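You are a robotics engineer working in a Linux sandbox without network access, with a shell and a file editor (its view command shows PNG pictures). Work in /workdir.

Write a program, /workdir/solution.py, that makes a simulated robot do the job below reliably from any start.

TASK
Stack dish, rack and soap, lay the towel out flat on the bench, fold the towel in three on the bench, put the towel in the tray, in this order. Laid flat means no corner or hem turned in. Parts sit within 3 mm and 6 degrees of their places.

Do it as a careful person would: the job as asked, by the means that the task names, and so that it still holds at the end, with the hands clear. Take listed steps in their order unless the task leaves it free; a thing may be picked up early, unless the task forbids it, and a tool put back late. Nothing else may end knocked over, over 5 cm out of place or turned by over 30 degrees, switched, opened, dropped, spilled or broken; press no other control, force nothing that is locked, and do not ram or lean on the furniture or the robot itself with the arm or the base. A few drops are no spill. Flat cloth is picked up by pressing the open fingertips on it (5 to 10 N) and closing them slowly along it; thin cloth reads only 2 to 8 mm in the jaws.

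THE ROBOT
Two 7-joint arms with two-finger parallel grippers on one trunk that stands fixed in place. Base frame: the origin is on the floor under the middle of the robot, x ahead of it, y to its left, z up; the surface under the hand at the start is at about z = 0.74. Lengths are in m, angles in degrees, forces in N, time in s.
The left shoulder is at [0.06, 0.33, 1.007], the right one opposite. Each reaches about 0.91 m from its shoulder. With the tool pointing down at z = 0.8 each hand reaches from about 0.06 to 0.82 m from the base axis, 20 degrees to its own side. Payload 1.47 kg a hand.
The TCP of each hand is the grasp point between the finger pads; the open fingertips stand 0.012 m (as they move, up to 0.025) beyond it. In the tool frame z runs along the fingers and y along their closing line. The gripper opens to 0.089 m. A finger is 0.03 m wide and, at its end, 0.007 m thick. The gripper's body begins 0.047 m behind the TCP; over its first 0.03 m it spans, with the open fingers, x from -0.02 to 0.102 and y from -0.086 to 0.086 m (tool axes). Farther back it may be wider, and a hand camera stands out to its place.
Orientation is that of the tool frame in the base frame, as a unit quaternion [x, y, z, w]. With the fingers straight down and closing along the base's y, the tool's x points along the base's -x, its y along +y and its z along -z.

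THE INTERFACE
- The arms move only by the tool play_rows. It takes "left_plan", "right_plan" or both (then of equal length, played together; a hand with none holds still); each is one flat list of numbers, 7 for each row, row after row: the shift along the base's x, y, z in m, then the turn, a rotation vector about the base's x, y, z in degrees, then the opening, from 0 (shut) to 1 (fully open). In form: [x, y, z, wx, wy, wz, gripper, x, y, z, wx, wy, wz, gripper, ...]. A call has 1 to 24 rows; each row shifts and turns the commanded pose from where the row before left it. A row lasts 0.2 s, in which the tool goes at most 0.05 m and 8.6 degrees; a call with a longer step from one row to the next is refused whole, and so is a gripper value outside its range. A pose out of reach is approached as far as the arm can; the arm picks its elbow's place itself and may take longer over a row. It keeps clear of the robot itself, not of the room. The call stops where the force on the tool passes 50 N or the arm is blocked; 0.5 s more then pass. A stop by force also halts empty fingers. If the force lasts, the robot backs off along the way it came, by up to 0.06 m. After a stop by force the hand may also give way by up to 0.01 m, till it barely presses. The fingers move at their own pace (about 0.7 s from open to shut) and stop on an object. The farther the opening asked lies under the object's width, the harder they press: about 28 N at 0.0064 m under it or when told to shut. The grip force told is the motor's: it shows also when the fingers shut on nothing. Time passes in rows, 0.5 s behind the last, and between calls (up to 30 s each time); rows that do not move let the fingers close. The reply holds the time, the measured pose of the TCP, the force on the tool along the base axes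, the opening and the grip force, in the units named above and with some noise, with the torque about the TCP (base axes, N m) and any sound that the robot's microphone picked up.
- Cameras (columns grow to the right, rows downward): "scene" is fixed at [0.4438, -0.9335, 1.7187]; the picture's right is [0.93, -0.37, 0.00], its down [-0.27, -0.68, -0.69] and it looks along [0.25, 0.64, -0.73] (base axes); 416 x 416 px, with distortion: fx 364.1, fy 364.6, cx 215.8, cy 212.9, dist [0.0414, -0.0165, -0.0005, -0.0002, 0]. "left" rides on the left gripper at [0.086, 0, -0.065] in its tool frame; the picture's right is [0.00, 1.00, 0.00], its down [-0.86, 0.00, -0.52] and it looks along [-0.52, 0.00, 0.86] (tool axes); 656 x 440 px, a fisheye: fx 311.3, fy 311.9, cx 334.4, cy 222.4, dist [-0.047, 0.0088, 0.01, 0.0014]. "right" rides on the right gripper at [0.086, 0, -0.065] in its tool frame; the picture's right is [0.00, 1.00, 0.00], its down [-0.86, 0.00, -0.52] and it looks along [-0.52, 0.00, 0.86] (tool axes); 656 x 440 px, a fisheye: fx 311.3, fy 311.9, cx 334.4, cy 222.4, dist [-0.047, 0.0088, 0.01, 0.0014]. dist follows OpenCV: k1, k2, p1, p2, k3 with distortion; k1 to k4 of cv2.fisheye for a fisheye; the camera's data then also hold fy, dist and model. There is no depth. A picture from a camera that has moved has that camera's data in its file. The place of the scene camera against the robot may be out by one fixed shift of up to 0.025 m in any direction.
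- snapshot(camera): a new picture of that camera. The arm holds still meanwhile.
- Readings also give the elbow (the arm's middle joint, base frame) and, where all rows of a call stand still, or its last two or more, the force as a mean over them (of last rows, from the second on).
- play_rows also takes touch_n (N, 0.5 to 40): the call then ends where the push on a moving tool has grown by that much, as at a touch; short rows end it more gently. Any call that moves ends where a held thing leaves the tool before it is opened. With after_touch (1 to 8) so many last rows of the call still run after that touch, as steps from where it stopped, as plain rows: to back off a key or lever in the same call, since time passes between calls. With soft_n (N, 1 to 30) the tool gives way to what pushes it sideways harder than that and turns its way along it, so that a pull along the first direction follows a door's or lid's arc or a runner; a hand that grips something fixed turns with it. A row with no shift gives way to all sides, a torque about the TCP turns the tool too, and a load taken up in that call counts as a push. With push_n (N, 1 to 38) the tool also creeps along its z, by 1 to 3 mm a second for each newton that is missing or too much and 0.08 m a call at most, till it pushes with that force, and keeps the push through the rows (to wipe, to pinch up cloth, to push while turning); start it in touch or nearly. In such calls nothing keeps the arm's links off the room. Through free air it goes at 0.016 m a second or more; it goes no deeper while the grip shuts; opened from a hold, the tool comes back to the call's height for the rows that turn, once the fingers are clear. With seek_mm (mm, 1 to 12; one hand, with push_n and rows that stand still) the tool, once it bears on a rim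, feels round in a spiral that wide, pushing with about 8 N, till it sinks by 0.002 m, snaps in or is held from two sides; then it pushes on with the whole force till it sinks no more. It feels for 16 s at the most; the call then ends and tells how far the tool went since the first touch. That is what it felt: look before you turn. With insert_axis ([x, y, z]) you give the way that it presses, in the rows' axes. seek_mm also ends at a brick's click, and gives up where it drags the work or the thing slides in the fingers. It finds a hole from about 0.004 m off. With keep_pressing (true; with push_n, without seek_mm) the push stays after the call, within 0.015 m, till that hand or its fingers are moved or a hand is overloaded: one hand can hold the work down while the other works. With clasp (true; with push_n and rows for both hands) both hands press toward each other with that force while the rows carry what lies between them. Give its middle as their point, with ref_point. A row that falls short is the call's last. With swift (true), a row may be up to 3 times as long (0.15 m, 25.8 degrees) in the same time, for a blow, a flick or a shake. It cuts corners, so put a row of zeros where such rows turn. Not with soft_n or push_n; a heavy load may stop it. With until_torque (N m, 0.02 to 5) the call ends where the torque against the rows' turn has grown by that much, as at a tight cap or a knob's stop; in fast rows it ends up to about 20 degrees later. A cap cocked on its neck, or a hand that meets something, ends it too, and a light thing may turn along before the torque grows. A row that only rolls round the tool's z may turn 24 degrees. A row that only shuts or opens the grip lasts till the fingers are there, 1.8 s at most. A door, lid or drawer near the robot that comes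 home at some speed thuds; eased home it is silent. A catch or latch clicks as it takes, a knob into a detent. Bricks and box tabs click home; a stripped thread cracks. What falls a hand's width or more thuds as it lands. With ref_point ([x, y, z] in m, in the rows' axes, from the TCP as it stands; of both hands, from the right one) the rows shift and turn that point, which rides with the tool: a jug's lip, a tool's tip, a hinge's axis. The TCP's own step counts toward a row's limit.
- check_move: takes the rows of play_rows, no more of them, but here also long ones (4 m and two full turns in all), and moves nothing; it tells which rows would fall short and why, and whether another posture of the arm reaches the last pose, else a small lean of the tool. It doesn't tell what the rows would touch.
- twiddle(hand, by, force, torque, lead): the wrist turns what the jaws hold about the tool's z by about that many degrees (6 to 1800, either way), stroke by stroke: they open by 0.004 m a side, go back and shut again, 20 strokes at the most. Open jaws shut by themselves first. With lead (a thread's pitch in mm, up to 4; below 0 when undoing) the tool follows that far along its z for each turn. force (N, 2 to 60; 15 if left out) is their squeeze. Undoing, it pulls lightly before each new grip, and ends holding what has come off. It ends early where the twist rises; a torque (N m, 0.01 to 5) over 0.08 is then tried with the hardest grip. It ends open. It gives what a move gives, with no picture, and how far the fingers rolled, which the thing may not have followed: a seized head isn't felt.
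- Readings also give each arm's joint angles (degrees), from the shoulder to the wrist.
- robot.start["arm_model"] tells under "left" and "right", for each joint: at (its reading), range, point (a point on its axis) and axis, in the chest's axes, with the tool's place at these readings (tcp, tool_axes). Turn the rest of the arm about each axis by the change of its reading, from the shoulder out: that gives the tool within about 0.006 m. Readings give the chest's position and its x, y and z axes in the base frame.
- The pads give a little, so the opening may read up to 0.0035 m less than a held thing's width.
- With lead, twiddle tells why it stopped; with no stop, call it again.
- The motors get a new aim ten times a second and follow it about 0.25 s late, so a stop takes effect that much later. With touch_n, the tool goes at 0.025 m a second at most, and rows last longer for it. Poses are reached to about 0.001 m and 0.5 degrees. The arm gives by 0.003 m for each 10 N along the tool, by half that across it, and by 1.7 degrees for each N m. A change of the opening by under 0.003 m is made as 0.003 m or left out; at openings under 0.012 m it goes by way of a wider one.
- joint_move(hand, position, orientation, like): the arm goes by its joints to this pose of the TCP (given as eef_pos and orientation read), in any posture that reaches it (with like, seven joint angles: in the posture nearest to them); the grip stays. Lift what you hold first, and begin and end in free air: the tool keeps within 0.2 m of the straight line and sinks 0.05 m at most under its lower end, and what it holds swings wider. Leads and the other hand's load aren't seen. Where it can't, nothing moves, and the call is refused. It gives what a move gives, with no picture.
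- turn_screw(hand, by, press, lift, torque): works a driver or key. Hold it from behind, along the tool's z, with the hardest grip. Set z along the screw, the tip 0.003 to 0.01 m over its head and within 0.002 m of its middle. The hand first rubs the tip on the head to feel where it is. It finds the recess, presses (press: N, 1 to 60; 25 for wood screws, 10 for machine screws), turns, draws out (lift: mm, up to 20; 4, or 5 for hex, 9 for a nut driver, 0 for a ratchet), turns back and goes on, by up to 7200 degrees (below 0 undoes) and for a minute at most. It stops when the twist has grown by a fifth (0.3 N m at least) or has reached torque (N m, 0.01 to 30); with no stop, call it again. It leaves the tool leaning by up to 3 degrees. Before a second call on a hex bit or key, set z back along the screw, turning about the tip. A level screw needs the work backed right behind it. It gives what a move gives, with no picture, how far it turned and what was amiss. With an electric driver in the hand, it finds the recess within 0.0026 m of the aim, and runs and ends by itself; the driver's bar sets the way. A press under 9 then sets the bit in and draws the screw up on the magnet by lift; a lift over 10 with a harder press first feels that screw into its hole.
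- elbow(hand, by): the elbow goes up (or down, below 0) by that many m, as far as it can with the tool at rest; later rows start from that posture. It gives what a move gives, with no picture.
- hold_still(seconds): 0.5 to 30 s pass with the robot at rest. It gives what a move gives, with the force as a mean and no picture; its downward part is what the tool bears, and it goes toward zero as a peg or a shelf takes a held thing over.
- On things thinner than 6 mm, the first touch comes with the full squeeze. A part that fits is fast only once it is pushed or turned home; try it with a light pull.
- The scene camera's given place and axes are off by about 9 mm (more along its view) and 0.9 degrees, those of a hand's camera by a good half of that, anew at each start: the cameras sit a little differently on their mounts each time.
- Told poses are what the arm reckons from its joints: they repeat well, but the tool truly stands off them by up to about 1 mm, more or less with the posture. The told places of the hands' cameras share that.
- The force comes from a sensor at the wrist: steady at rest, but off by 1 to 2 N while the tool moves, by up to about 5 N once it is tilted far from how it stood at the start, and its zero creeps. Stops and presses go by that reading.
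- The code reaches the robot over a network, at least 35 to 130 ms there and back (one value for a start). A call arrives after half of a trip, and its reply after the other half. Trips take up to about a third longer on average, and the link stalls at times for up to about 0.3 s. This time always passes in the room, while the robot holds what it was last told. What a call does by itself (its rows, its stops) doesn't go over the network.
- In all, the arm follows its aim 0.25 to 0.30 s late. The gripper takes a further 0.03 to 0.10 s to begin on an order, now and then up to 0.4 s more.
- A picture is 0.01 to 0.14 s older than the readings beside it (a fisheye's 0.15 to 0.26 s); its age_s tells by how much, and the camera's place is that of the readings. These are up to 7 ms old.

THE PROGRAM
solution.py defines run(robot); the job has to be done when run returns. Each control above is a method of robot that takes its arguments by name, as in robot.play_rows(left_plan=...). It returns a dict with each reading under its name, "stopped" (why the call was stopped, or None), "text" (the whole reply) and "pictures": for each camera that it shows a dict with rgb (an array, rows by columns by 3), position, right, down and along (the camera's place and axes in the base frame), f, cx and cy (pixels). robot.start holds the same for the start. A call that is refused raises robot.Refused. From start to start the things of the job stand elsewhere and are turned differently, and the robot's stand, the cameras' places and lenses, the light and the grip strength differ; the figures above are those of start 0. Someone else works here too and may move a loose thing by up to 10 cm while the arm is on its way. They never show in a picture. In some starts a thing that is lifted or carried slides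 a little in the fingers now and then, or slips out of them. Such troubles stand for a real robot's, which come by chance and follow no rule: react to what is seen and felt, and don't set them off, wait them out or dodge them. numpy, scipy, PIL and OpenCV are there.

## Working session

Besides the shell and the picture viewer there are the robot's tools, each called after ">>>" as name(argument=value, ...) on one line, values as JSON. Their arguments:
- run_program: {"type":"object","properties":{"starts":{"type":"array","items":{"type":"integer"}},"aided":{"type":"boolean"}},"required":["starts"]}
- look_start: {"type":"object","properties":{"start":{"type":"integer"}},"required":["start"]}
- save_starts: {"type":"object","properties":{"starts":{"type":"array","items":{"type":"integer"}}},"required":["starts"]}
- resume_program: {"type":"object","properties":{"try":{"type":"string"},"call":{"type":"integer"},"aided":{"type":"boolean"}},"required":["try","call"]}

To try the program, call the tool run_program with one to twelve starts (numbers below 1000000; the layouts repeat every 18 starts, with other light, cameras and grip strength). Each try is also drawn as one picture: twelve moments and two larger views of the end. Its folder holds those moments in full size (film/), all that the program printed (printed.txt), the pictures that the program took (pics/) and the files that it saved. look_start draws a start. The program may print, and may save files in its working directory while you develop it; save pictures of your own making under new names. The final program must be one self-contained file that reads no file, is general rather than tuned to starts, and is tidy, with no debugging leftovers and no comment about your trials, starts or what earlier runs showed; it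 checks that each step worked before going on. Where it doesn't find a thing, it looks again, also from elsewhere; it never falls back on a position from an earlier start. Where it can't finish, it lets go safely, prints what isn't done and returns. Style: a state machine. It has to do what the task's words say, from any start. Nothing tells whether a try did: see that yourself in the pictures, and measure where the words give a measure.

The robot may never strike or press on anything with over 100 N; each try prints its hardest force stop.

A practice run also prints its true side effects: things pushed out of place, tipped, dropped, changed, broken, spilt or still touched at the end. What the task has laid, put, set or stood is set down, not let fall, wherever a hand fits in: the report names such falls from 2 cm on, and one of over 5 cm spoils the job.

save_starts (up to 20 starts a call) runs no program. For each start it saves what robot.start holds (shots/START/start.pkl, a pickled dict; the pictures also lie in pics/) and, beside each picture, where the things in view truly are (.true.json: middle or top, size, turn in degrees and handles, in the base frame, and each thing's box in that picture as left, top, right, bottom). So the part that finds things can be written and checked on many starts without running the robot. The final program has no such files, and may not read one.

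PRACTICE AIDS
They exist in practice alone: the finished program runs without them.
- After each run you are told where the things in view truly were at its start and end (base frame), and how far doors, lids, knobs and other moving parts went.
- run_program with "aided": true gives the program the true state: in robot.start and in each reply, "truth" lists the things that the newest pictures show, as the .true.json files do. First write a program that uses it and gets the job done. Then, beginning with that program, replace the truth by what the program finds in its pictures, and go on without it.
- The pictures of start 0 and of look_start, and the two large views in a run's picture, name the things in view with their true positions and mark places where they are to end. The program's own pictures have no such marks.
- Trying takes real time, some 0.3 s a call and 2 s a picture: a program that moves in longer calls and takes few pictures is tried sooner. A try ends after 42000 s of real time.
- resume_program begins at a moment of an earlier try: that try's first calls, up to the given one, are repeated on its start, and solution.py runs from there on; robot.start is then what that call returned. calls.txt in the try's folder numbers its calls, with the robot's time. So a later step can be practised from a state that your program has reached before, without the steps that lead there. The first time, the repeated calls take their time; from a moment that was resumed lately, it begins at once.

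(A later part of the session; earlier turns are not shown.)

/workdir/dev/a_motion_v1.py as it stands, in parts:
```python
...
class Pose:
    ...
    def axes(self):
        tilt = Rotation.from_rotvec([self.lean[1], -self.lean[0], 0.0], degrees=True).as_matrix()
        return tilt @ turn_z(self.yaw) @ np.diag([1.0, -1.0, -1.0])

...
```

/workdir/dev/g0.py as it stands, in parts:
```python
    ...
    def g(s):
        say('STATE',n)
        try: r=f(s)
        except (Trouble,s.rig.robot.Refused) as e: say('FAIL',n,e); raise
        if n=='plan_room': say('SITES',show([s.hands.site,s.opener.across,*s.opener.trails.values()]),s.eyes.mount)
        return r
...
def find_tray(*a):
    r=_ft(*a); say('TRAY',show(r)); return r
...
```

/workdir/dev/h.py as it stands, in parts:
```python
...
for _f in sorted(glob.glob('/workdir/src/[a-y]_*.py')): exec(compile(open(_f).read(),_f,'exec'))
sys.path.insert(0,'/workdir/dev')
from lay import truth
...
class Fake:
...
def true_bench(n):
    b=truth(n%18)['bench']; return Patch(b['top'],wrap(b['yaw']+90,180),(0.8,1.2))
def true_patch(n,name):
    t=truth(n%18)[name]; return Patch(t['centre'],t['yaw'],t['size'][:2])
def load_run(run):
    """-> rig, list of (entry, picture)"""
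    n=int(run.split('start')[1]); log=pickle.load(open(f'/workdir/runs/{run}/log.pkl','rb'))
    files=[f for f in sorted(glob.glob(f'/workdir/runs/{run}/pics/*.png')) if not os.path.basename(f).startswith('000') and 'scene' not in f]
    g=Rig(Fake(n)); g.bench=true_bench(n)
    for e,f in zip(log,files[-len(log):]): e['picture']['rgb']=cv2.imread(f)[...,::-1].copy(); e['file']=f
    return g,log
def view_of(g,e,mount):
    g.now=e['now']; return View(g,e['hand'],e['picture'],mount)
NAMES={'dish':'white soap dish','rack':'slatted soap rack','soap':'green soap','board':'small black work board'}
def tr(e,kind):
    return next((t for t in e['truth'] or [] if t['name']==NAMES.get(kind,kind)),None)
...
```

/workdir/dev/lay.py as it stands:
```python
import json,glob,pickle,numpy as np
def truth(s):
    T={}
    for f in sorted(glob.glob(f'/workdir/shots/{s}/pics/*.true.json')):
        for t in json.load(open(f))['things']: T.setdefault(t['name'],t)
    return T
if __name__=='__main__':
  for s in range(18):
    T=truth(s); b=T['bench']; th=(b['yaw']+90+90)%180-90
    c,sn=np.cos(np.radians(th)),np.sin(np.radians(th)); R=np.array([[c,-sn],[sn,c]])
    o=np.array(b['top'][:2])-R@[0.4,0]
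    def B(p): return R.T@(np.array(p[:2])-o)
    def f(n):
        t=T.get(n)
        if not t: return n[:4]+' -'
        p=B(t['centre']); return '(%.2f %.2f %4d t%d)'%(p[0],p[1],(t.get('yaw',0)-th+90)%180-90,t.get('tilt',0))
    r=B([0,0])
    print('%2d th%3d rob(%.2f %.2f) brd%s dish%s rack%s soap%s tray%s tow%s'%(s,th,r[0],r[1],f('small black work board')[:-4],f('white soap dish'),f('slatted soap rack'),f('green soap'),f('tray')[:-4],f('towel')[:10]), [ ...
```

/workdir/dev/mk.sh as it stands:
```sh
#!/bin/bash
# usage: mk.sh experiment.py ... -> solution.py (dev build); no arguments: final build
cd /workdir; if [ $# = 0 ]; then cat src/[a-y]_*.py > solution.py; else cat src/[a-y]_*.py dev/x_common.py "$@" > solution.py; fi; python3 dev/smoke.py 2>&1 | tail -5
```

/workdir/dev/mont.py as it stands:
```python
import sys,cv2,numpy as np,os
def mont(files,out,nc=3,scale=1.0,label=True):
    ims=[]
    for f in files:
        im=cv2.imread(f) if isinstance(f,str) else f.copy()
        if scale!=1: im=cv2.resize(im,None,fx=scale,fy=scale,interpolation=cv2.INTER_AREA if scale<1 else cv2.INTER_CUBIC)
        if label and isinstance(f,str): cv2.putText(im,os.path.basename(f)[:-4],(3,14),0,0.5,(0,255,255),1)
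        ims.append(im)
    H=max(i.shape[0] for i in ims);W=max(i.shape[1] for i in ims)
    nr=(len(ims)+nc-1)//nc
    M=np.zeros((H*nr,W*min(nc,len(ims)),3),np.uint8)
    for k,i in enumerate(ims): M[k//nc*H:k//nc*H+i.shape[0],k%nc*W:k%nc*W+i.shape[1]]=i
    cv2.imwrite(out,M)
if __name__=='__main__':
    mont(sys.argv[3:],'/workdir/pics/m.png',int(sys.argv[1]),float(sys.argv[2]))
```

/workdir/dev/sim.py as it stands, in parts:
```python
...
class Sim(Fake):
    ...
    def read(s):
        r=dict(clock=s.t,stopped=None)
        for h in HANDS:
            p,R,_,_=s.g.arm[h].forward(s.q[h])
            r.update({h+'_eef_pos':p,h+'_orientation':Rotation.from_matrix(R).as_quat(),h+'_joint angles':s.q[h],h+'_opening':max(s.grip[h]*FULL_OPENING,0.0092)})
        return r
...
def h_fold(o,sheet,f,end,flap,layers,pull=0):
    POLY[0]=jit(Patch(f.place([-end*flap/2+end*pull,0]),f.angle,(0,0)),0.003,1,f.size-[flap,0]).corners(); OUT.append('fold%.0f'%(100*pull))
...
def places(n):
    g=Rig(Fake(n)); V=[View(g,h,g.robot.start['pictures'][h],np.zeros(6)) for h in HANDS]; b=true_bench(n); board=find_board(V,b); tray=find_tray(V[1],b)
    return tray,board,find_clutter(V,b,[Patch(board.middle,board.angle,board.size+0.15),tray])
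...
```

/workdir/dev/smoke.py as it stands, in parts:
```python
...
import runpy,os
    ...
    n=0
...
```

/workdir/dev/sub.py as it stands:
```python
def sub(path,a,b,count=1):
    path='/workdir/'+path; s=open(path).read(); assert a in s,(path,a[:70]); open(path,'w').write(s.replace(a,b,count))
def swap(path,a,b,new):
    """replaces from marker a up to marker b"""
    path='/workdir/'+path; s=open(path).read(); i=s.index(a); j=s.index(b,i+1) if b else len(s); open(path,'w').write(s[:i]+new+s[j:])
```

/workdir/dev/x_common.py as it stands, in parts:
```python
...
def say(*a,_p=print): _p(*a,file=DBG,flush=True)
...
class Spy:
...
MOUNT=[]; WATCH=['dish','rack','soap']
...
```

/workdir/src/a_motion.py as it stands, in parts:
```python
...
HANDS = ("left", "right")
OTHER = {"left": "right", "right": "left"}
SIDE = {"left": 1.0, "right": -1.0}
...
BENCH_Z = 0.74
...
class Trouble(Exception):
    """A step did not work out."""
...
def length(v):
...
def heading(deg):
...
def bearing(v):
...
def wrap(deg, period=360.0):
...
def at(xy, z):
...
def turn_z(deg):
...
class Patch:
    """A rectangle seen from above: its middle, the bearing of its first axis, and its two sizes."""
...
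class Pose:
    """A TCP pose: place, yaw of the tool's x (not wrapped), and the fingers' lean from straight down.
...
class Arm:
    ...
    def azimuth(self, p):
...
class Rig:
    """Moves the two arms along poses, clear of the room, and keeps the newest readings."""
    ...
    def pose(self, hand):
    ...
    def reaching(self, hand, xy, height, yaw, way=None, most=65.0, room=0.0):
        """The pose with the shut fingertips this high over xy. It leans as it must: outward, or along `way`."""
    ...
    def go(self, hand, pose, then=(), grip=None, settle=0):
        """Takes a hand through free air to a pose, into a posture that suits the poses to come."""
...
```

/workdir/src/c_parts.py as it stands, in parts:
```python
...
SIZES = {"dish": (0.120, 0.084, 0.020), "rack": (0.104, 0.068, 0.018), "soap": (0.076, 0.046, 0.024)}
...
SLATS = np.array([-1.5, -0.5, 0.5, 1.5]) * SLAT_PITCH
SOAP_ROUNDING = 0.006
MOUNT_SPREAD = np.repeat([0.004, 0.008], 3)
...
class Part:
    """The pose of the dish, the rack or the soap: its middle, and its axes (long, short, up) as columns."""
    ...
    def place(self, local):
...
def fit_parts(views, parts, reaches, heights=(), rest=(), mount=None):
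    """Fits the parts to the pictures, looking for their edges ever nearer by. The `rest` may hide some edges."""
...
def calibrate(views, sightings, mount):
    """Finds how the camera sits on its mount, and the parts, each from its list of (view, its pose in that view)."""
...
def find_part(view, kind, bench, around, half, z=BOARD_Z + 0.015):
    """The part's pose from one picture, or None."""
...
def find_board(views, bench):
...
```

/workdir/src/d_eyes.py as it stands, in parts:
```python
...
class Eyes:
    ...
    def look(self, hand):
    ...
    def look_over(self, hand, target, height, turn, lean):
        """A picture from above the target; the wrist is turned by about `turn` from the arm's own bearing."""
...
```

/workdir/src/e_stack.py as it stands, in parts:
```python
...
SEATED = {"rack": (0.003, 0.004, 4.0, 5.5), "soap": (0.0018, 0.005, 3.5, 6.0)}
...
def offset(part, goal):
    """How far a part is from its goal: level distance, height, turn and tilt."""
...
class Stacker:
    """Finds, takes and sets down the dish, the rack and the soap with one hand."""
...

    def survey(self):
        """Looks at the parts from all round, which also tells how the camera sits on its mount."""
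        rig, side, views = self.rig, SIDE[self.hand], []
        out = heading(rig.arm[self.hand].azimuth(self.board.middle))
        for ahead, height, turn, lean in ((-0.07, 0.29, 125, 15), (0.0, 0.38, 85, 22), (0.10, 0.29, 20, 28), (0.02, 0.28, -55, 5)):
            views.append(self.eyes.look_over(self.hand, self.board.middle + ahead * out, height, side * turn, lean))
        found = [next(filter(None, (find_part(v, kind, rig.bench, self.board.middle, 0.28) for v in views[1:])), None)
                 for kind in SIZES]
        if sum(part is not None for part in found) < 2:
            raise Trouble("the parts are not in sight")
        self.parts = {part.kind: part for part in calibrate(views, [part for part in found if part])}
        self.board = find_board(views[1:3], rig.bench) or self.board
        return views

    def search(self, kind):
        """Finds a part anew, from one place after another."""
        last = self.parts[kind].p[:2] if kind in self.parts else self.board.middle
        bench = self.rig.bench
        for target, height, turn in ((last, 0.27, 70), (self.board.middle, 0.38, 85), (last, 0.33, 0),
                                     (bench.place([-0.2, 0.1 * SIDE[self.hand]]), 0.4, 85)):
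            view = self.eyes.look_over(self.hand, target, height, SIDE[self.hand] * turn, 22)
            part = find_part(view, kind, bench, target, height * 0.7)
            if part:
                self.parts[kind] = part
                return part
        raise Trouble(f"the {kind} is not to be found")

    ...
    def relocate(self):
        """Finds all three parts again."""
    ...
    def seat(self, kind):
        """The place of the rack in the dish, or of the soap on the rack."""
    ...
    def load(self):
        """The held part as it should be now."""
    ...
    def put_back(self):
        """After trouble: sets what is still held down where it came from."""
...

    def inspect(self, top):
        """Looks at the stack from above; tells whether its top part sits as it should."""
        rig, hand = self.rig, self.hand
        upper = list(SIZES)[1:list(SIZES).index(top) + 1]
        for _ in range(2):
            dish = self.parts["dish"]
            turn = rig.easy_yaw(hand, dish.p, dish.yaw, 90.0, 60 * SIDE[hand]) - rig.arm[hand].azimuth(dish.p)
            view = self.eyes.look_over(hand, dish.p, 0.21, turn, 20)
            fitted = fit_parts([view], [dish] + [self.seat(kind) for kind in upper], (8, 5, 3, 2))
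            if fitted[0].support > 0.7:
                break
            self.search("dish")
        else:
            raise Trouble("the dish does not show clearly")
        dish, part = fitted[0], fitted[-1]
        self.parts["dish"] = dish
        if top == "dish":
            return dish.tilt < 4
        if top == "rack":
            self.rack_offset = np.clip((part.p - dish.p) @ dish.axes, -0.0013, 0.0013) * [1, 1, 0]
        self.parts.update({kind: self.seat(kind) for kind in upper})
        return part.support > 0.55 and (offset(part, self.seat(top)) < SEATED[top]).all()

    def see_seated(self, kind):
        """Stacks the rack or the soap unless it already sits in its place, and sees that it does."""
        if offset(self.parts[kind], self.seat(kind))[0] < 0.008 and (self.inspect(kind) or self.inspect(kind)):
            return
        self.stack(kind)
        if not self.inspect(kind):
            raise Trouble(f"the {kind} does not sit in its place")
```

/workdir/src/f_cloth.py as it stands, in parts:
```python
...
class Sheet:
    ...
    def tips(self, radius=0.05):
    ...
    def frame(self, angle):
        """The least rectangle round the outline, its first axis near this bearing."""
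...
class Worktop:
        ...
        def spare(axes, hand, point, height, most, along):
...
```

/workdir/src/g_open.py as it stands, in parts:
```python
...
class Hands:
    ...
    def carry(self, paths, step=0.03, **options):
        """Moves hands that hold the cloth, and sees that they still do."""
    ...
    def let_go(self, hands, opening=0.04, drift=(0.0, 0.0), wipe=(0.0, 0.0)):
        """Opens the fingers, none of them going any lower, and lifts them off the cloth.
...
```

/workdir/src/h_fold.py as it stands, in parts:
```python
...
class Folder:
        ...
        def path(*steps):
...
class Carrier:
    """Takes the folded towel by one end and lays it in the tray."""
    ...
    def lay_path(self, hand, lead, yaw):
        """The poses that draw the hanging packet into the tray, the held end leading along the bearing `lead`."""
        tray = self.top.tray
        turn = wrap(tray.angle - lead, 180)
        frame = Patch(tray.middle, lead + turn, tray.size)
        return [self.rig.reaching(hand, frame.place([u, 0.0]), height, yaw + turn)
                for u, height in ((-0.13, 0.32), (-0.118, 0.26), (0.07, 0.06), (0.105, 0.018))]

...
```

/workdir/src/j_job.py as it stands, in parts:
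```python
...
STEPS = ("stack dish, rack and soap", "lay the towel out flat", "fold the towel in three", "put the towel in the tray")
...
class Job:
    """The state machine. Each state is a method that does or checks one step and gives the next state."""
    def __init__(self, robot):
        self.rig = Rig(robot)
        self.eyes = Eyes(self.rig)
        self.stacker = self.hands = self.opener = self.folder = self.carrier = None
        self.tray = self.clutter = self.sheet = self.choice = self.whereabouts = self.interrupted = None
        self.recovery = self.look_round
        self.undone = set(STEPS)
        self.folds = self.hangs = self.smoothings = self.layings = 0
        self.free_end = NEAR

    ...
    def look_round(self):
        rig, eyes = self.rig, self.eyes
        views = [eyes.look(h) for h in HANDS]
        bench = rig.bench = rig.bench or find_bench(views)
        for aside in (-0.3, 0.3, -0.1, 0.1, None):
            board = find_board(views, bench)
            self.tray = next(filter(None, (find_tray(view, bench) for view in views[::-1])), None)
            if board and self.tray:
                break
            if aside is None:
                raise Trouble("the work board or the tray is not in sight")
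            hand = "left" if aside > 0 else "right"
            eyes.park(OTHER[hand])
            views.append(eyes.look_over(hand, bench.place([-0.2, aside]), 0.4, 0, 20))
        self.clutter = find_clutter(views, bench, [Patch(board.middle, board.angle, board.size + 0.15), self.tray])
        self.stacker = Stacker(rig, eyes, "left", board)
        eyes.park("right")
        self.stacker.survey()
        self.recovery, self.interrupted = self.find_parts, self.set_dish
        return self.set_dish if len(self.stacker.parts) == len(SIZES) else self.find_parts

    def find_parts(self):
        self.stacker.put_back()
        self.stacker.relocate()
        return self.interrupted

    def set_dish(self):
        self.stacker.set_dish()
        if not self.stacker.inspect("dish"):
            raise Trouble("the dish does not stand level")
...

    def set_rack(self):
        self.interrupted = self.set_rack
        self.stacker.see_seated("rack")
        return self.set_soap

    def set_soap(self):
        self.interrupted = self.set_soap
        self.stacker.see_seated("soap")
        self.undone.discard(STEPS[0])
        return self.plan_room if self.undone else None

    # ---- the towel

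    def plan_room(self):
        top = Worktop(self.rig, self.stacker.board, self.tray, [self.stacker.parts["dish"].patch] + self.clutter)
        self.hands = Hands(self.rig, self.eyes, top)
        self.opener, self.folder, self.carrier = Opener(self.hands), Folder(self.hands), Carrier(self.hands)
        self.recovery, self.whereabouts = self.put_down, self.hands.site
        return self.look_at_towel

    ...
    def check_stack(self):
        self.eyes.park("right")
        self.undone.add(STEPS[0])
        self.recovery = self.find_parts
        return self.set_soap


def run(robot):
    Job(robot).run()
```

```bash
cd /workdir; cat > /tmp/ed.py <<'E'
import sys; sys.path.insert(0,'/workdir/dev')
from sub import *
swap('src/e_stack.py','    def survey(self):','    def search(','''    def survey(self, twist=0.0):
        """Looks at the parts from all round, which also tells how the camera sits on its mount."""
        rig, middle, views, mount = self.rig, self.board.middle, [], np.zeros(6)
        out = heading(rig.arm[self.hand].azimuth(middle))
        for ahead, height, turn, lean in ((-0.07, 0.29, 125, 15), (0.0, 0.38, 85, 22), (0.10, 0.29, 20, 28), (0.02, 0.28, -55, 5)):
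            views.append(self.eyes.look_over(self.hand, middle + ahead * out, height, SIDE[self.hand] * (turn - twist), lean))
            views[-1].mount = mount
        found = [[(view, find_part(view, kind, rig.bench, middle, 0.28)) for view in views] for kind in SIZES]
        sightings = list(filter(None, ([(view, part) for view, part in seen if part] for seen in found)))
        if len(sightings) < 2:
            raise Trouble("the parts are not in sight")
        parts = calibrate(views, sightings, mount)
        if max(part.support for part in parts) < 0.88 or (np.abs(mount) > 5.5 * MOUNT_SPREAD).any():
            raise Trouble("the pictures of the parts do not agree")
        self.eyes.mount[self.hand] = mount
        self.parts = {part.kind: part for part in parts if part.support > 0.6}
        self.board = find_board(views[1:3], rig.bench) or self.board

''')
sub('src/j_job.py','''        self.stacker.survey()
''','''        self.searches += 1
        self.stacker.survey(self.twist())
''')
sub('src/j_job.py','''        self.stacker.put_back()
        self.stacker.relocate()
        return self.interrupted
''','''        self.stacker.put_back()
        self.searches += 1
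        if self.searches % 6 == 0:
            self.stacker.survey(self.twist())
        self.stacker.relocate()
        return self.interrupted
''')
sub('src/j_job.py','self.stacker.survey(self.twist())','self.stacker.survey(twist=7 * (self.searches - 1) % 25)',2)
sub('src/j_job.py','self.folds = self.hangs','self.searches = self.folds = self.hangs')
E
python3 /tmp/ed.py
cat > dev/q5.py <<'E'
exec(open('/workdir/dev/h.py').read())
ims=[]
for d in sorted(sum([glob.glob(f'/workdir/runs/{r}_start*') for r in sys.argv[1:]],[]),key=lambda d:int(d.split('start')[1])):
    n=d.split('start')[1]; g,log=load_run(os.path.basename(d)); L=open(d+'/debug.txt').read().split('\n')
    for k,e in enumerate(log):
        t=tr(e,'soap')
        if e['tag']=='sight' and t and t['centre'][2]>0.792:
            i=next(i for i,l in enumerate(L) if 'LOOK left [%d]'%k in l)
            if 'lower' not in L[i+2]: print(n,k,L[i+1]); continue
            import re; w=re.findall(r'-?[\d.]+',L[i+2]); goal=Part('soap',np.array(w[:3],float)+[0,0,0.011],turn_z(float(w[3])),held=True)
            v=view_of(g,e,e['mount']); P=g.pose('left'); seen=fit_parts([v],[goal],(14,9,6,4,2))[0]; R=turn_z(P.yaw)
            e2=log[k+1]; 
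            print(n,k,'lean',P.lean.round(),'grip',((goal.p-P.p)@R*1000).round(1),'true-goal',((t['centre']-goal.p)@R*1000).round(1),'seen-goal',((seen.p-goal.p)@R*1000).round(1),'s%.2f'%seen.support,'end-rack',((np.array(tr(e2,'soap')['centre'])-tr(e2,'rack')['centre'])@R*1000).round(1)[:2])
E
python3 dev/q5.py 026 027
```

```text
0 15 lean [-0.  0.] grip [  0.4  -0.3 -20.2] true-goal [ 1.8  0.3 -0.7] seen-goal [ 0.5  0.2 -0.4] s1.00 end-rack [ 1.  -0.1]
1 13 lean [ -0. -18.] grip [ -7.5  -0.  -18.2] true-goal [ 2.2 -0.2 -0.3] seen-goal [ 0.2  0.  -0.1] s1.00 end-rack [1. 0.]
2 19 lean [-0.  0.] grip [ -0.4   0.3 -20.1] true-goal [1.7 0.  1.8] seen-goal [ 0.2 -0.5  0.9] s1.00 end-rack [ 1.  -0.2]
2 26 lean [-0. -0.] grip [ -0.5   0.  -19.9] true-goal [1.  0.2 1.2] seen-goal [-0.6  0.2 -0.2] s1.00 end-rack [ 0.8 -1.2]
3 20 lean [-0.  0.] grip [  0.    0.3 -20.7] true-goal [-0.2 -0.   1.2] seen-goal [ 2.2 -2.4  4.1] s0.96 end-rack [ 0.6 -1.3]
5 21 lean [0. 0.] grip [ -0.8   0.2 -14.1] true-goal [ 1.1 -0.1  0.8] seen-goal [-0.6 -0.  -0.1] s1.00 end-rack [1.9 1.2]
7 15 lean [ 0. -0.] grip [ -0.7   0.3 -19.9] true-goal [ 0.7 -0.8  0.5] seen-goal [ 0.1 -0.4 -0.2] s1.00 end-rack [1.1 0.8]
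9 24 lean [-0.  0.] grip [ -0.8  -0.5 -19.8] true-goal [2.  0.3 0.8] seen-goal [-0.3  0.2 -0.4] s1.00 end-rack [ 2.  -0.1]
11 15 lean [-0. -0.] grip [  0.2   0.1 -20.2] true-goal [ 0.6 -0.3  0.5] seen-goal [-0.1 -0.7  0. ] s1.00 end-rack [0.9 1.1]
13 15 lean [-0. -0.] grip [  0.3  -0.3 -20. ] true-goal [0.8 0.6 0.8] seen-goal [-0.6  1.  -0.7] s1.00 end-rack [ 0.9 -1.1]
14 15 lean [-0.  0.] grip [ -0.   -0.2 -19.7] true-goal [ 0.8 -0.1  0. ] seen-goal [-0.   0.5  0.4] s1.00 end-rack [ 1.  -0.1]
15 16 < sight False
15 17 lean [-0.  0.] grip [ -0.7  -0.2 -20. ] true-goal [0.9 0.1 1.2] seen-goal [ 0.2  0.1 -0.4] s1.00 end-rack [1.  0.3]
16 15 lean [-0. -0.] grip [  0.3   0.1 -19.8] true-goal [-0.2  0.1 -0.2] seen-goal [-0.8 -0.1 -1.1] s1.00 end-rack [0. 0.]
18 15 lean [-0.  1.] grip [  0.3  -0.2 -20.4] true-goal [-0.  -0.3  1.5] seen-goal [-0.4  0.1  0.3] s1.00 end-rack [2.1 0.7]
20 24 lean [0. 0.] grip [  0.5   0.1 -19.6] true-goal [ 0.4 -0.5  1. ] seen-goal [-1.2 -0.   0.3] s1.00 end-rack [0. 0.]
22 15 lean [-0. -0.] grip [  0.8   0.1 -20.5] true-goal [0.8 0.1 1.5] seen-goal [-0.9 -0.4  0.6] s1.00 end-rack [ 0.9 -1.1]
23 17 lean [ -3. -18.] grip [ -7.8  -0.2 -19.4] true-goal [3.4 0.8 0.3] seen-goal [0.4 0.  0.2] s1.00 end-rack [ 1.1 -0.9]
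24 15 lean [-0.  0.] grip [ -0.4  -0.2 -20.7] true-goal [ 1.2 -0.5  0.4] seen-goal [ 0.2  0.2 -0.6] s1.00 end-rack [ 1. -1.]
26 13 lean [-1.  1.] grip [ -1.3  -0.2 -19.3] true-goal [ 0.9 -0.4 -1.1] seen-goal [-0.5 -0.3 -1.3] s1.00 end-rack [ 1.  -0.2]
27 18 lean [ 0. -0.] grip [ -0.4   0.3 -20.1] true-goal [ 2.8 -0.3  0.9] seen-goal [ 0.5 -0.1  0. ] s1.00 end-rack [ 4.  -0.3]
27 26 lean [0. 0.] grip [ -0.2   0.2 -20.7] true-goal [1.  0.2 1.3] seen-goal [-0.4 -0.5  0.1] s1.00 end-rack [0. 0.]
28 15 < sight False
28 16 lean [0. 0.] grip [ -1.1   0.3 -20.7] true-goal [ 2.1  0.6 -0.6] seen-goal [ 0.7 -0.8  0.2] s1.00 end-rack [0.9 1.1]
29 15 lean [-0.  0.] grip [  0.6   0.1 -19.9] true-goal [ 0.  -0.7  0.2] seen-goal [-0.5 -0.3 -0.2] s1.00 end-rack [-0.1  1. ]
30 18 lean [-0.  0.] grip [  0.    0.5 -20.4] true-goal [1.6 0.1 0.2] seen-goal [-0.6 -0.5  0.2] s1.00 end-rack [2.  0.3]
30 25 lean [0. 0.] grip [  0.8   0.2 -20.2] true-goal [ 1.8 -0.   0.1] seen-goal [-0.6  0.1  0. ] s1.00 end-rack [1.  0.2]
32 18 lean [-0.  0.] grip [ -0.7   0.2 -20.3] true-goal [ 1.4  0.2 -0.1] seen-goal [-0.1  0.2 -1.1] s1.00 end-rack [0.1 1. ]
```

```bash
cd /workdir; cat > dev/q6.py <<'E'
exec(open('/workdir/dev/h.py').read())
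D=[]
for d in sorted(sum([glob.glob(f'/workdir/runs/{r}_start*') for r in sys.argv[1:]],[])):
    if 'start35' in d: continue
    g,log=load_run(os.path.basename(d))
    for k,e in enumerate(log):
        t=tr(e,'soap')
        if e['tag']=='sight' and t and t['centre'][2]>0.792 and log[k-1]['tag']!='sight' and log[k+1]['tag']=='inspect':
            for tag,x in (('pre',log[k-2]),('sight',e),('insp',log[k+1])):
                t=tr(x,'soap'); v=view_of(g,x,x['mount'])
                if t['tilt']<3: D.append((tag,v,g.pose('left'),t,tr(x,'dish')))
for SOAP_ROUNDING in (0.004,0.006,0.008,0.01):
    for tag in ('pre','sight','insp'):
        E=[]
        for tg,v,P,t,td in D:
            if tg!=tag: continue
            p=fit_parts([v],[Part('soap',t['centre'],turn_z(t['yaw']))],(8,5,3,2))[0]; er=p.p-t['centre']
            if tag=='insp': er-=fit_parts([v],[Part('dish',td['centre'],turn_z(td['yaw']))],(8,5,3,2),rest=[p])[0].p-td['centre']
            E.append(np.r_[er@turn_z(P.yaw)*1000,p.tilt,p.support])
        print(SOAP_ROUNDING,tag,len(E),np.median(E,0).round(2),np.std(E,0).round(2))
E
python3 dev/q6.py 026 027
```

```text
0.004 pre 24 [-2.17  0.04 -2.64  1.76  1.  ] [0.8  0.43 0.43 0.53 0.05]
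0.004 sight 24 [-2.84  0.02 -2.26  1.26  1.  ] [1.02 0.42 1.1  0.59 0.  ]
0.004 insp 24 [-0.1   0.02 -2.77  0.48  1.  ] [0.46 0.47 0.17 0.32 0.  ]
0.006 pre 24 [-1.07  0.06 -0.55  0.88  1.  ] [0.56 0.44 0.45 0.36 0.05]
0.006 sight 24 [-1.31  0.02 -0.76  1.2   1.  ] [0.58 0.36 0.67 0.54 0.  ]
0.006 insp 24 [-0.1   0.03 -0.97  0.54  1.  ] [0.46 0.47 0.17 0.3  0.  ]
0.008 pre 24 [0.08 0.07 1.42 0.34 1.  ] [0.54 0.44 0.45 0.55 0.05]
0.008 sight 24 [0.3  0.01 0.96 1.54 1.  ] [0.62 0.34 0.49 0.6  0.  ]
0.008 insp 24 [-0.09  0.02  0.84  0.58  1.  ] [0.45 0.48 0.17 0.3  0.  ]
0.01 pre 24 [1.16 0.07 3.36 1.19 1.  ] [0.73 0.44 0.45 0.59 0.05]
0.01 sight 24 [ 1.71 -0.06  2.46  2.1   1.  ] [1.14 0.32 0.91 0.98 0.02]
0.01 insp 24 [-0.08  0.02  2.67  0.64  1.  ] [0.45 0.48 0.18 0.3  0.  ]
```

```bash
cd /workdir; sed -i 's/^SOAP_ROUNDING = 0.006/SOAP_ROUNDING = 0.0074/' src/c_parts.py
cat > dev/mkres.py <<'E'
"""mkres.py RUN: writes dev/r0.py, which rebuilds a Job in a resumed try of that run (aided)"""
exec(open('/workdir/dev/h.py').read())
PL=pickle.load(open('/workdir/dev/places.pkl','rb')); out={}
L=lambda p:(p.middle.tolist(),float(p.angle),np.array(p.size).tolist())
for d in sum([glob.glob(f'/workdir/runs/{r}_start*') for r in sys.argv[1:]],[]):
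    n=int(d.split('start')[1]); log=pickle.load(open(d+'/log.pkl','rb')); tray,board,cl=PL[n%18]; t=next(tr(e,'dish') for e in log[::-1] if tr(e,'dish'))
    out[n]=dict(bench=L(true_bench(n)),tray=L(tray),board=L(true_patch(n,NAMES['board'])),clutter=[L(c) for c in cl],mount=log[-1]['mount'].tolist(),dish=(t['centre'],t['yaw']),keys=[e['now']['left_eef_pos'] for e in log])
    call=0; m=[]
    for l in open(d+'/debug.txt'):
        if l[0]=='#' and 'LOOK' not in l: call=l.split()[1]
        if l.startswith('STATE carry'): m.append(call)
    print(n,'carry',m)
st=Fake(0).start
open('/workdir/dev/r0.py','w').write('RES=%r\nST0=%s\n'%(out,json.dumps({k:st[k] for k in ('arm_model','chest position','chest axes')},default=lambda a:a.tolist()))+'''
def resumed(robot):
    for k,v in ST0.items(): robot.start.setdefault(k,v)
    SPY.append(Spy(robot)); J=Job(SPY[0]); MOUNT.append(J.eyes.mount); globals()['print']=lambda *a:say('PRINT',*a)
    R=min(RES.values(),key=lambda R:length(np.array(R['keys'])-robot.start['left_eef_pos']).min())
    J.rig.bench=Patch(*R['bench']); J.tray=Patch(*R['tray']); J.clutter=[Patch(*c) for c in R['clutter']]; J.eyes.mount['left']=np.array(R['mount'])
    J.stacker=Stacker(J.rig,J.eyes,'left',Patch(*R['board'])); J.stacker.parts['dish']=Part('dish',R['dish'][0],turn_z(R['dish'][1]))
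    J.stacker.parts.update({k:J.stacker.seat(k) for k in ('rack','soap')}); J.undone.discard(STEPS[0]); J.plan_room(); return J
''')
E
python3 dev/mkres.py 027 | tr '\n' ';'
cat > dev/q7.py <<'E'
exec(open('/workdir/dev/h.py').read())
PL=pickle.load(open('/workdir/dev/places.pkl','rb'))
for n in range(18):
    g=Rig(Fake(n)); g.bench=true_bench(n); T=PL[n][0]; T=Patch(T.middle,wrap(T.angle,180),T.size); o=[]
    for s in (1,-1):
        P={h:g.reaching(h,T.place([-s*SIDE[h]*0.11,0]),0.03,0,T.axes[1],65) for h in HANDS}
        Q={h:g.reaching(h,T.place([-s*SIDE[h]*0.11,0]),0.03,0,None,65) for h in HANDS}
        o.append(' '.join('%s %2.0f(%3.0f) %2.0f(%3.0f)'%(h[0],length(P[h].lean),1000*g.spare(h,P[h].tips(),P[h].lean),length(Q[h].lean),1000*g.spare(h,Q[h].tips(),Q[h].lean)) for h in HANDS))
    print(n,T.middle.round(2),round(T.angle),' | '.join(o))
E
python3 dev/q7.py
```

```text
24 carry ['219'];20 carry ['270'];30 carry ['237'];26 carry ['199'];22 carry ['206'];29 carry ['217'];27 carry ['249'];35 carry [];32 carry ['273'];28 carry ['303', '311'];18 carry ['231'];23 carry ['276'];0 [ 0.51 -0.36] -14 l 12(  6) 10( 10) r  0(151)  0(151) | l 42(-102) 42(-39) r  0(140)  0(140)
1 [ 0.49 -0.31] -5 l  2( 10)  2( 12) r  0(171)  0(171) | l 43(-24) 35(  5) r  0(117)  0(117)
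2 [ 0.62 -0.24] 16 l 12(  9) 10(  2) r  0( 29)  0( 29) | l 42(-21) 40(  2) r  0(247)  0(247)
3 [0.71 0.08] 18 l  0( 90)  0( 90) r 38(-151) 42(-12) | l 40(  1) 20( 10) r  0( 42)  0( 42)
4 [ 0.49 -0.45] 11 l 42(  2) 42(  4) r  0(165)  0(165) | l 42(-74) 42(-61) r  0(147)  0(147)
5 [ 0.41 -0.42] 3 l 20(  5) 20(  8) r  0(219)  0(219) | l 42(-26) 42( -6) r  0( 57)  0( 57)
6 [ 0.45 -0.42] -5 l 22(  3) 20(  3) r  0(197)  0(197) | l 42(-79) 42(-45) r  0( 92)  0( 92)
7 [ 0.47 -0.4 ] 1 l 22(  6) 20(  4) r  0(179)  0(179) | l 42(-61) 42(-32) r  0(111)  0(111)
8 [ 0.43 -0.42] 7 l 25(  4) 25(  6) r  0(209)  0(209) | l 42(-29) 42(-14) r  0( 79)  0( 79)
9 [ 0.53 -0.37] -13 l 18(  1) 12(  0) r  0(129)  0(129) | l 42(-122) 42(-59) r  0(160)  0(160)
10 [ 0.51 -0.44] -5 l 38(  2) 30(  0) r  0(131)  0(131) | l 42(-134) 42(-95) r  0(158)  0(158)
11 [ 0.53 -0.35] -5 l 15(  1) 12(  2) r  0(129)  0(129) | l 42(-84) 42(-37) r  0(158)  0(158)
12 [ 0.45 -0.35] -14 l  2(  2)  2(  5) r  0(204)  0(204) | l 42(-57) 42( -0) r  0( 87)  0( 87)
13 [ 0.59 -0.3 ] 1 l 15(  1) 13(  2) r  0( 62)  0( 62) | l 42(-84) 42(-36) r  0(225)  0(225)
14 [ 0.55 -0.37] 11 l 28(  7) 25(  3) r  0(112)  0(112) | l 42(-56) 42(-35) r  0(183)  0(183)
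15 [ 0.45 -0.54] -13 l 42(-50) 42(-27) r  0(159)  0(159) | l 42(-199) 42(-158) r  0(136)  0(136)
16 [ 0.47 -0.29] -11 l  0( 35)  0( 35) r  0(184)  0(184) | l 42(-19) 30(  7) r  0(112)  0(112)
17 [ 0.54 -0.33] 1 l 12(  0) 12(  7) r  0(118)  0(118) | l 42(-55) 42(-17) r  0(169)  0(169)
```

```bash
cd /workdir; cat > dev/r1.py <<'E'
STEPS_=((-0.135, 0.32), (-0.128, 0.26), (-0.04, 0.205), (0.02,0.135), (0.085, 0.06), (0.118, 0.018))
def _lp(self, hand, lead, yaw):
    tray = self.top.tray; turn = wrap(tray.angle - lead, 180); frame = Patch(tray.middle, lead + turn, tray.size)
    return [self.rig.reaching(hand, frame.place([u, 0.0]), height, yaw + turn) for u, height in STEPS_]
Carrier.lay_path=_lp
def _lay(self):
    rig, hand = self.rig, self.hand; o=OTHER[hand]; TAG[0]='side'
    self.top.tray = find_tray(self.eyes.look(hand), rig.bench) or self.top.tray
    way=heading(-85); rig.go(o,Pose(at(self.top.tray.middle-0.3*way,BENCH_Z+0.22),bearing(way)+90,40*way),grip=1.0,settle=2)
    for p in self.lay_path(hand, self.lead, rig.pose(hand).yaw):
        self.hands.carry({hand:p}, step=0.025); self.eyes.look(o)
    self.hands.let_go([hand], 0.05); TAG[0]='lay'; self.eyes.look(o)
Carrier.lay=_lay
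@guarded
def run(robot):
    J=resumed(robot); J.folds=2; s=J.look_at_towel
    for _ in range(5): s=s()
E
dev/mk.sh dev/g0.py dev/r0.py dev/r1.py
```

```text
  File "<frozen runpy>", line 88, in _run_code
  File "/workdir/solution.py", line 2166, in <module>
    ST0={"arm_model": {"left": {"at": [-40.12, -15.2, 33.94, 121.06, 8.85, 71.78, 170.12], "range": [[-175.0, 175.0], [-116.0, 118.0], [-175.0, 175.0], [-3.0, 181.0], [-175.0, 175.0], [-95.0, 178.0], [-175.0, 175.0]], "point": [[0.06, 0.33, 0.0], [0.06, 0.33, 0.0], [0.0013, 0.2805, 0.2828], [0.0523, 0.2852, 0.2942], [0.3985, 0.3335, 0.2602], [0.3985, 0.3335, 0.2602], [0.4734, 0.3466, 0.1633]], "axis": [[0.0, 0.0, -1.0], [-0.6443, 0.7647, 0.0], [0.2005, 0.1689, -0.965], [-0.1226, 0.9816, 0.1463], [-0.9361, -0.1633, 0.3116], [-0.1719, 0.9851, 0.0001], [-0.001, -0.0002, 1.0]], "slides": [false, false, false, false, false, false, false], "tcp": [0.4736, 0.3466, 0.0135], "tool_axes": [[-1.0, -0.0003, -0.001], [-0.0003, 1.0, 0.0002], [0.001, 0.0002, -1.0]]}, "right": {"at": [53.6, -19.42, -15.8, 118.78, -5.28, 80.0, -140.41], "range": [[-175.0, 175.0], [-116.0, 118.0], [-175.0, 175.0], [-3.0, 181.0], [-175.0, 175.0], [-95.0, 178.0], [-175.0, 175.0]], "point": [[0.06, -0.33, 0.0], [0.06, -0.33, 0.0], [0.0022, -0.4084, 0.2763], [0.042, -0.3785, 0.2931], [0.3168, -0.1606, 0.3096], [0.3168, -0.1606, 0.3096], [0.3754, -0.1122, 0.2126]], "axis": [[0.0, 0.0, 1.0], [-0.8049, 0.5934, 0.0], [-0.1972, -0.2676, 0.9431], [-0.6222, 0.7776, 0.0905], [0.759, 0.6275, -0.1738], [-0.6372, 0.7707, -0.0001], [-0.0001, -0.0002, -1.0]], "slides": [false, false, false, false, false, false, false], "tcp": [0.3754, -0.1122, 0.0628], "tool_axes": [[-1.0, 0.0002, 0.0001], [0.0002, 1.0, -0.0002], [-0.0001, -0.0002, -1.0]]}}, "chest position": [-0.0001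, -0.0001, 1.0071], "chest axes": [[1.0, -0.0004, 0.0], [0.0004, 1.0, 0.0], [0.0, 0.0, 1.0]]}
                                                                                                                                                                                                                                                                                                                                                                                                                                                                                                                                                                                                                ^^^^^
NameError: name 'false' is not defined. Did you mean: 'False'?
```

```bash
cd /workdir; sed -i "s/write('RES=/write('false=False\\\\nRES=/" dev/mkres.py; sed -i 's/| tail -5/| tail -5 | cut -c1-200/' dev/mk.sh; python3 dev/mkres.py 027 >/dev/null; dev/mk.sh dev/g0.py dev/r0.py dev/r1.py
```

```text
RESULT 1-  165x233 f697 d68 b90
STATE check_flat
RESULT 0-  165x233 f697 d68 b90
STATE choose_hem
ENDED EARLY
```

>>> resume_program(try="027_start23", call=276, aided=true)

```text
start 23: the program ran to its end; ended at 613 s after 32 calls; force stops 0; side effects: none; picture: runs/028_start23/film.png
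truly, at the start (base frame, m): white soap dish middle [0.534, 0.354, 0.762], turned 53.0 degrees; slatted soap rack middle [0.386, 0.231, 0.756], turned -101.0 degrees; green soap middle [0.309, 0.297, 0.765], turned -101.0 degrees; towel middle [0.371, -0.081, 0.759], its own corners [[0.384, -0.185, 0.743], [0.444, -0.097, 0.743], [0.434, 0.01, 0.746], [0.219, -0.088, 0.743]], 32% lying open; bench top [0.615, -0.083, 0.74], turned -91.0 degrees; tray inside top [0.415, -0.415, 0.745], turned -87.0 degrees; small black work board middle [0.413, 0.285, 0.746], turned -97.0 degrees; tray middle [0.415, -0.415, 0.754], turned -87.0 degrees
truly, at the end (base frame, m): white soap dish middle [0.505, 0.29, 0.763], turned 83.0 degrees; slatted soap rack middle [0.506, 0.291, 0.768], turned -97.0 degrees; green soap middle [0.507, 0.292, 0.789], turned -97.0 degrees; towel middle [0.406, -0.428, 0.755], its own corners [[0.267, -0.358, 0.758], [0.557, -0.374, 0.768], [0.555, -0.483, 0.758], [0.266, -0.469, 0.768]], 33% lying open; bench top [0.615, -0.083, 0.74], turned -91.0 degrees; tray inside top [0.415, -0.415, 0.745], turned -87.0 degrees; small black work board middle [0.413, 0.285, 0.746], turned -97.0 degrees; tray middle [0.415, -0.415, 0.754], turned -87.0 degrees
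```

```bash
cd /workdir; python3 dev/tray.py 028; cat > dev/side.py <<'E'
exec(open('/workdir/dev/h.py').read())
g,log=load_run(sys.argv[1]); a=cv2.imread('pics/m.png')
ims=[cv2.imread(e['file'])[0:380,130:540] for e in log if e['tag'] in('side','lay') and e['hand']=='left']+[a]
mont(ims,'pics/m.png',4,0.8)
E
python3 dev/side.py 028_start23
```

```text
23 [[-65, -145, 13], [-34, 144, 23], [75, 136, 13], [46, -152, 23]] 0.777 0.33
```

View /workdir/pics/m.png

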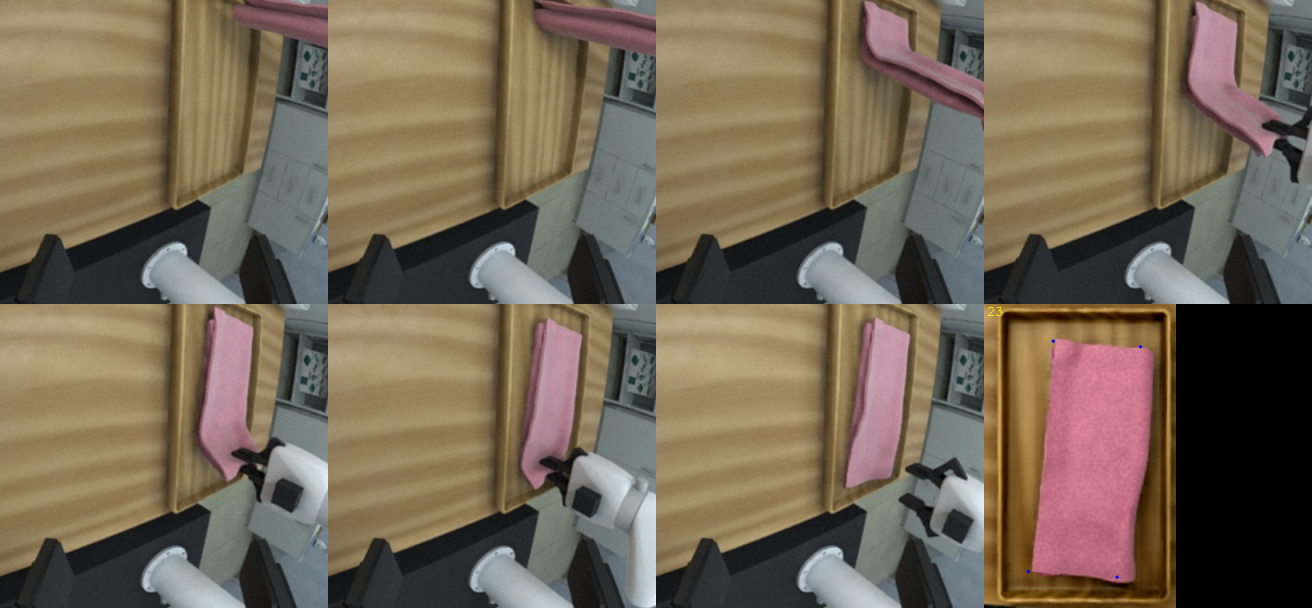

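View /workdir/runs/027_start22/film.png

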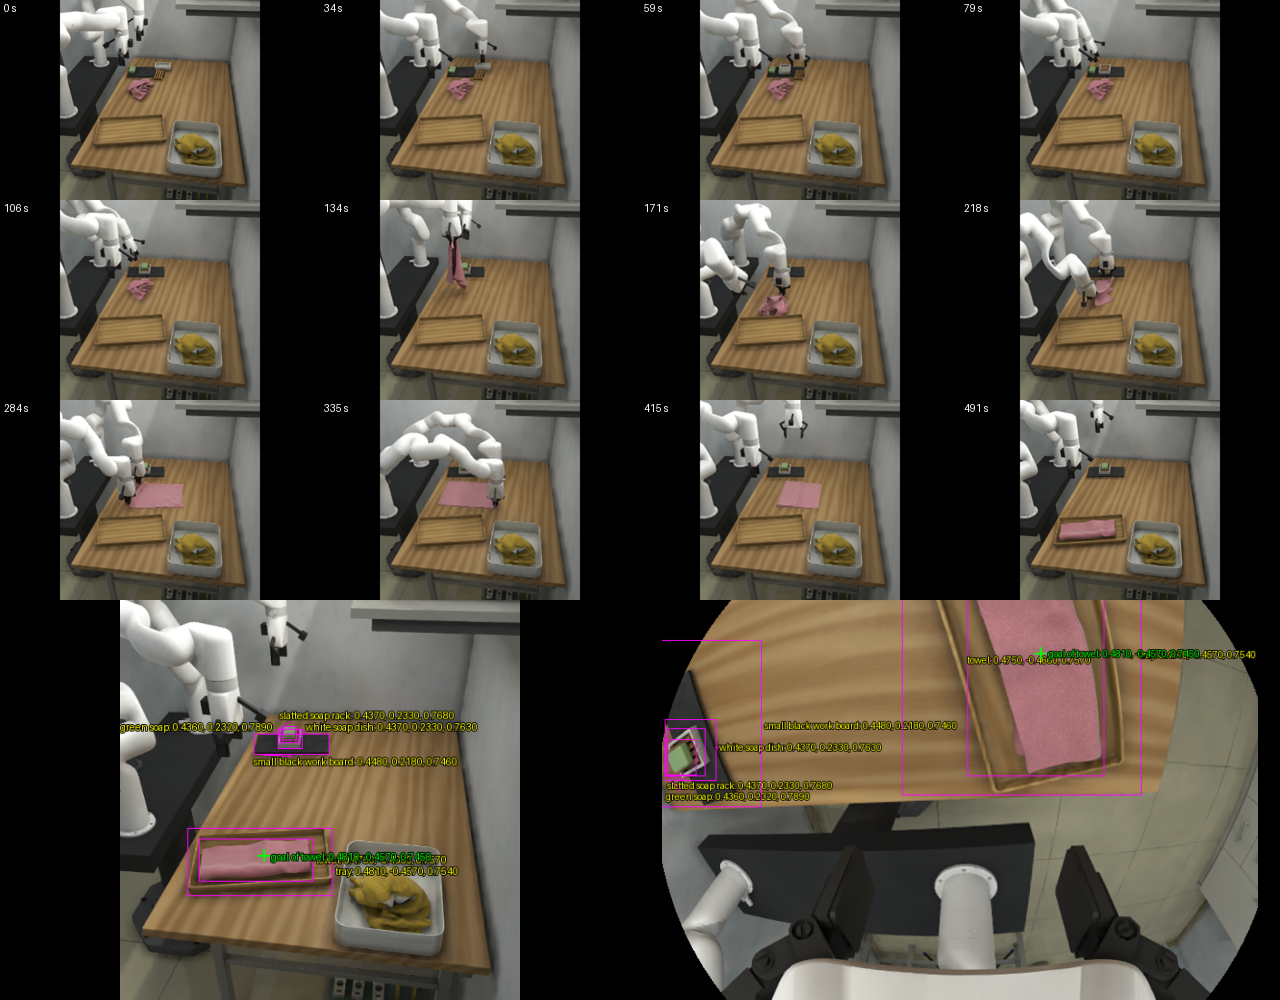

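```bash
cd /workdir; cat > /tmp/ed.py <<'E'
import sys; sys.path.insert(0,'/workdir/dev')
from sub import *
sub('src/h_fold.py','((-0.13, 0.32), (-0.118, 0.26), (0.07, 0.06), (0.105, 0.018))','((-0.135, 0.32), (-0.126, 0.26), (-0.04, 0.205), (0.085, 0.06), (0.116, 0.018))')
sub('src/e_stack.py','''    def inspect(self, top):''','''    def near_seat(self, kind, within):
        return offset(self.parts[kind], self.seat(kind))[0] < within

    def inspect(self, top, leeway=1.0):''')
sub('src/e_stack.py','< SEATED[top]).all()','< leeway * np.array(SEATED[top])).all()')
sub('src/e_stack.py','if offset(self.parts[kind], self.seat(kind))[0] < 0.008 and (self','if self.near_seat(kind, 0.008) and (self')
swap('src/j_job.py','    def set_rack(self):','    # ---- the towel','''    def set_rack(self):
        self.interrupted = self.set_rack
        if self.stacker.parts["dish"].tilt > 4 and not self.stacker.near_seat("rack", 0.07):
            return self.set_dish
        self.stacker.see_seated("rack")
        return self.set_soap

    def set_soap(self):
        self.interrupted = self.set_soap
        if not self.stacker.near_seat("rack", 0.03):
            return self.set_rack
        self.stacker.see_seated("soap")
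        self.undone.discard(STEPS[0])
        return self.plan_room if self.undone else None

''')
sub('src/j_job.py','''        self.recovery = self.find_parts
        return self.set_soap
''','''        self.recovery = self.find_parts
        if not self.stacker.inspect("soap", leeway=1.4):
            raise Trouble("the stack has been disturbed")
        self.undone.discard(STEPS[0])
        return None
''')
E
python3 /tmp/ed.py; cat dev/smoke.py | head -40; echo 'MOST_SECONDS=900' > dev/g3.py; dev/mk.sh dev/g0.py dev/g3.py
```

```text
"""runs solution.py on a kinematic fake that shows the start pictures; stops after some calls"""
import runpy,os
__name__='x'; exec(open('/workdir/dev/sim.py').read())
class R(Sim):
    n=0
    def read(s): return {**{k:v for k,v in s.start.items() if k!='pictures'},'text':'',**super().read()}
    def snapshot(s,camera):
        s.n+=1
        if s.n>5: raise SystemExit('smoke ok')
        return {'pictures':{camera:s.start['pictures'][camera]}}
os.makedirs('/tmp/smoke',exist_ok=True); os.chdir('/tmp/smoke'); runpy.run_path('/workdir/solution.py')['run'](R(0)); print('ENDED EARLY'); os.system('tail -5 debug.txt')
smoke ok
```

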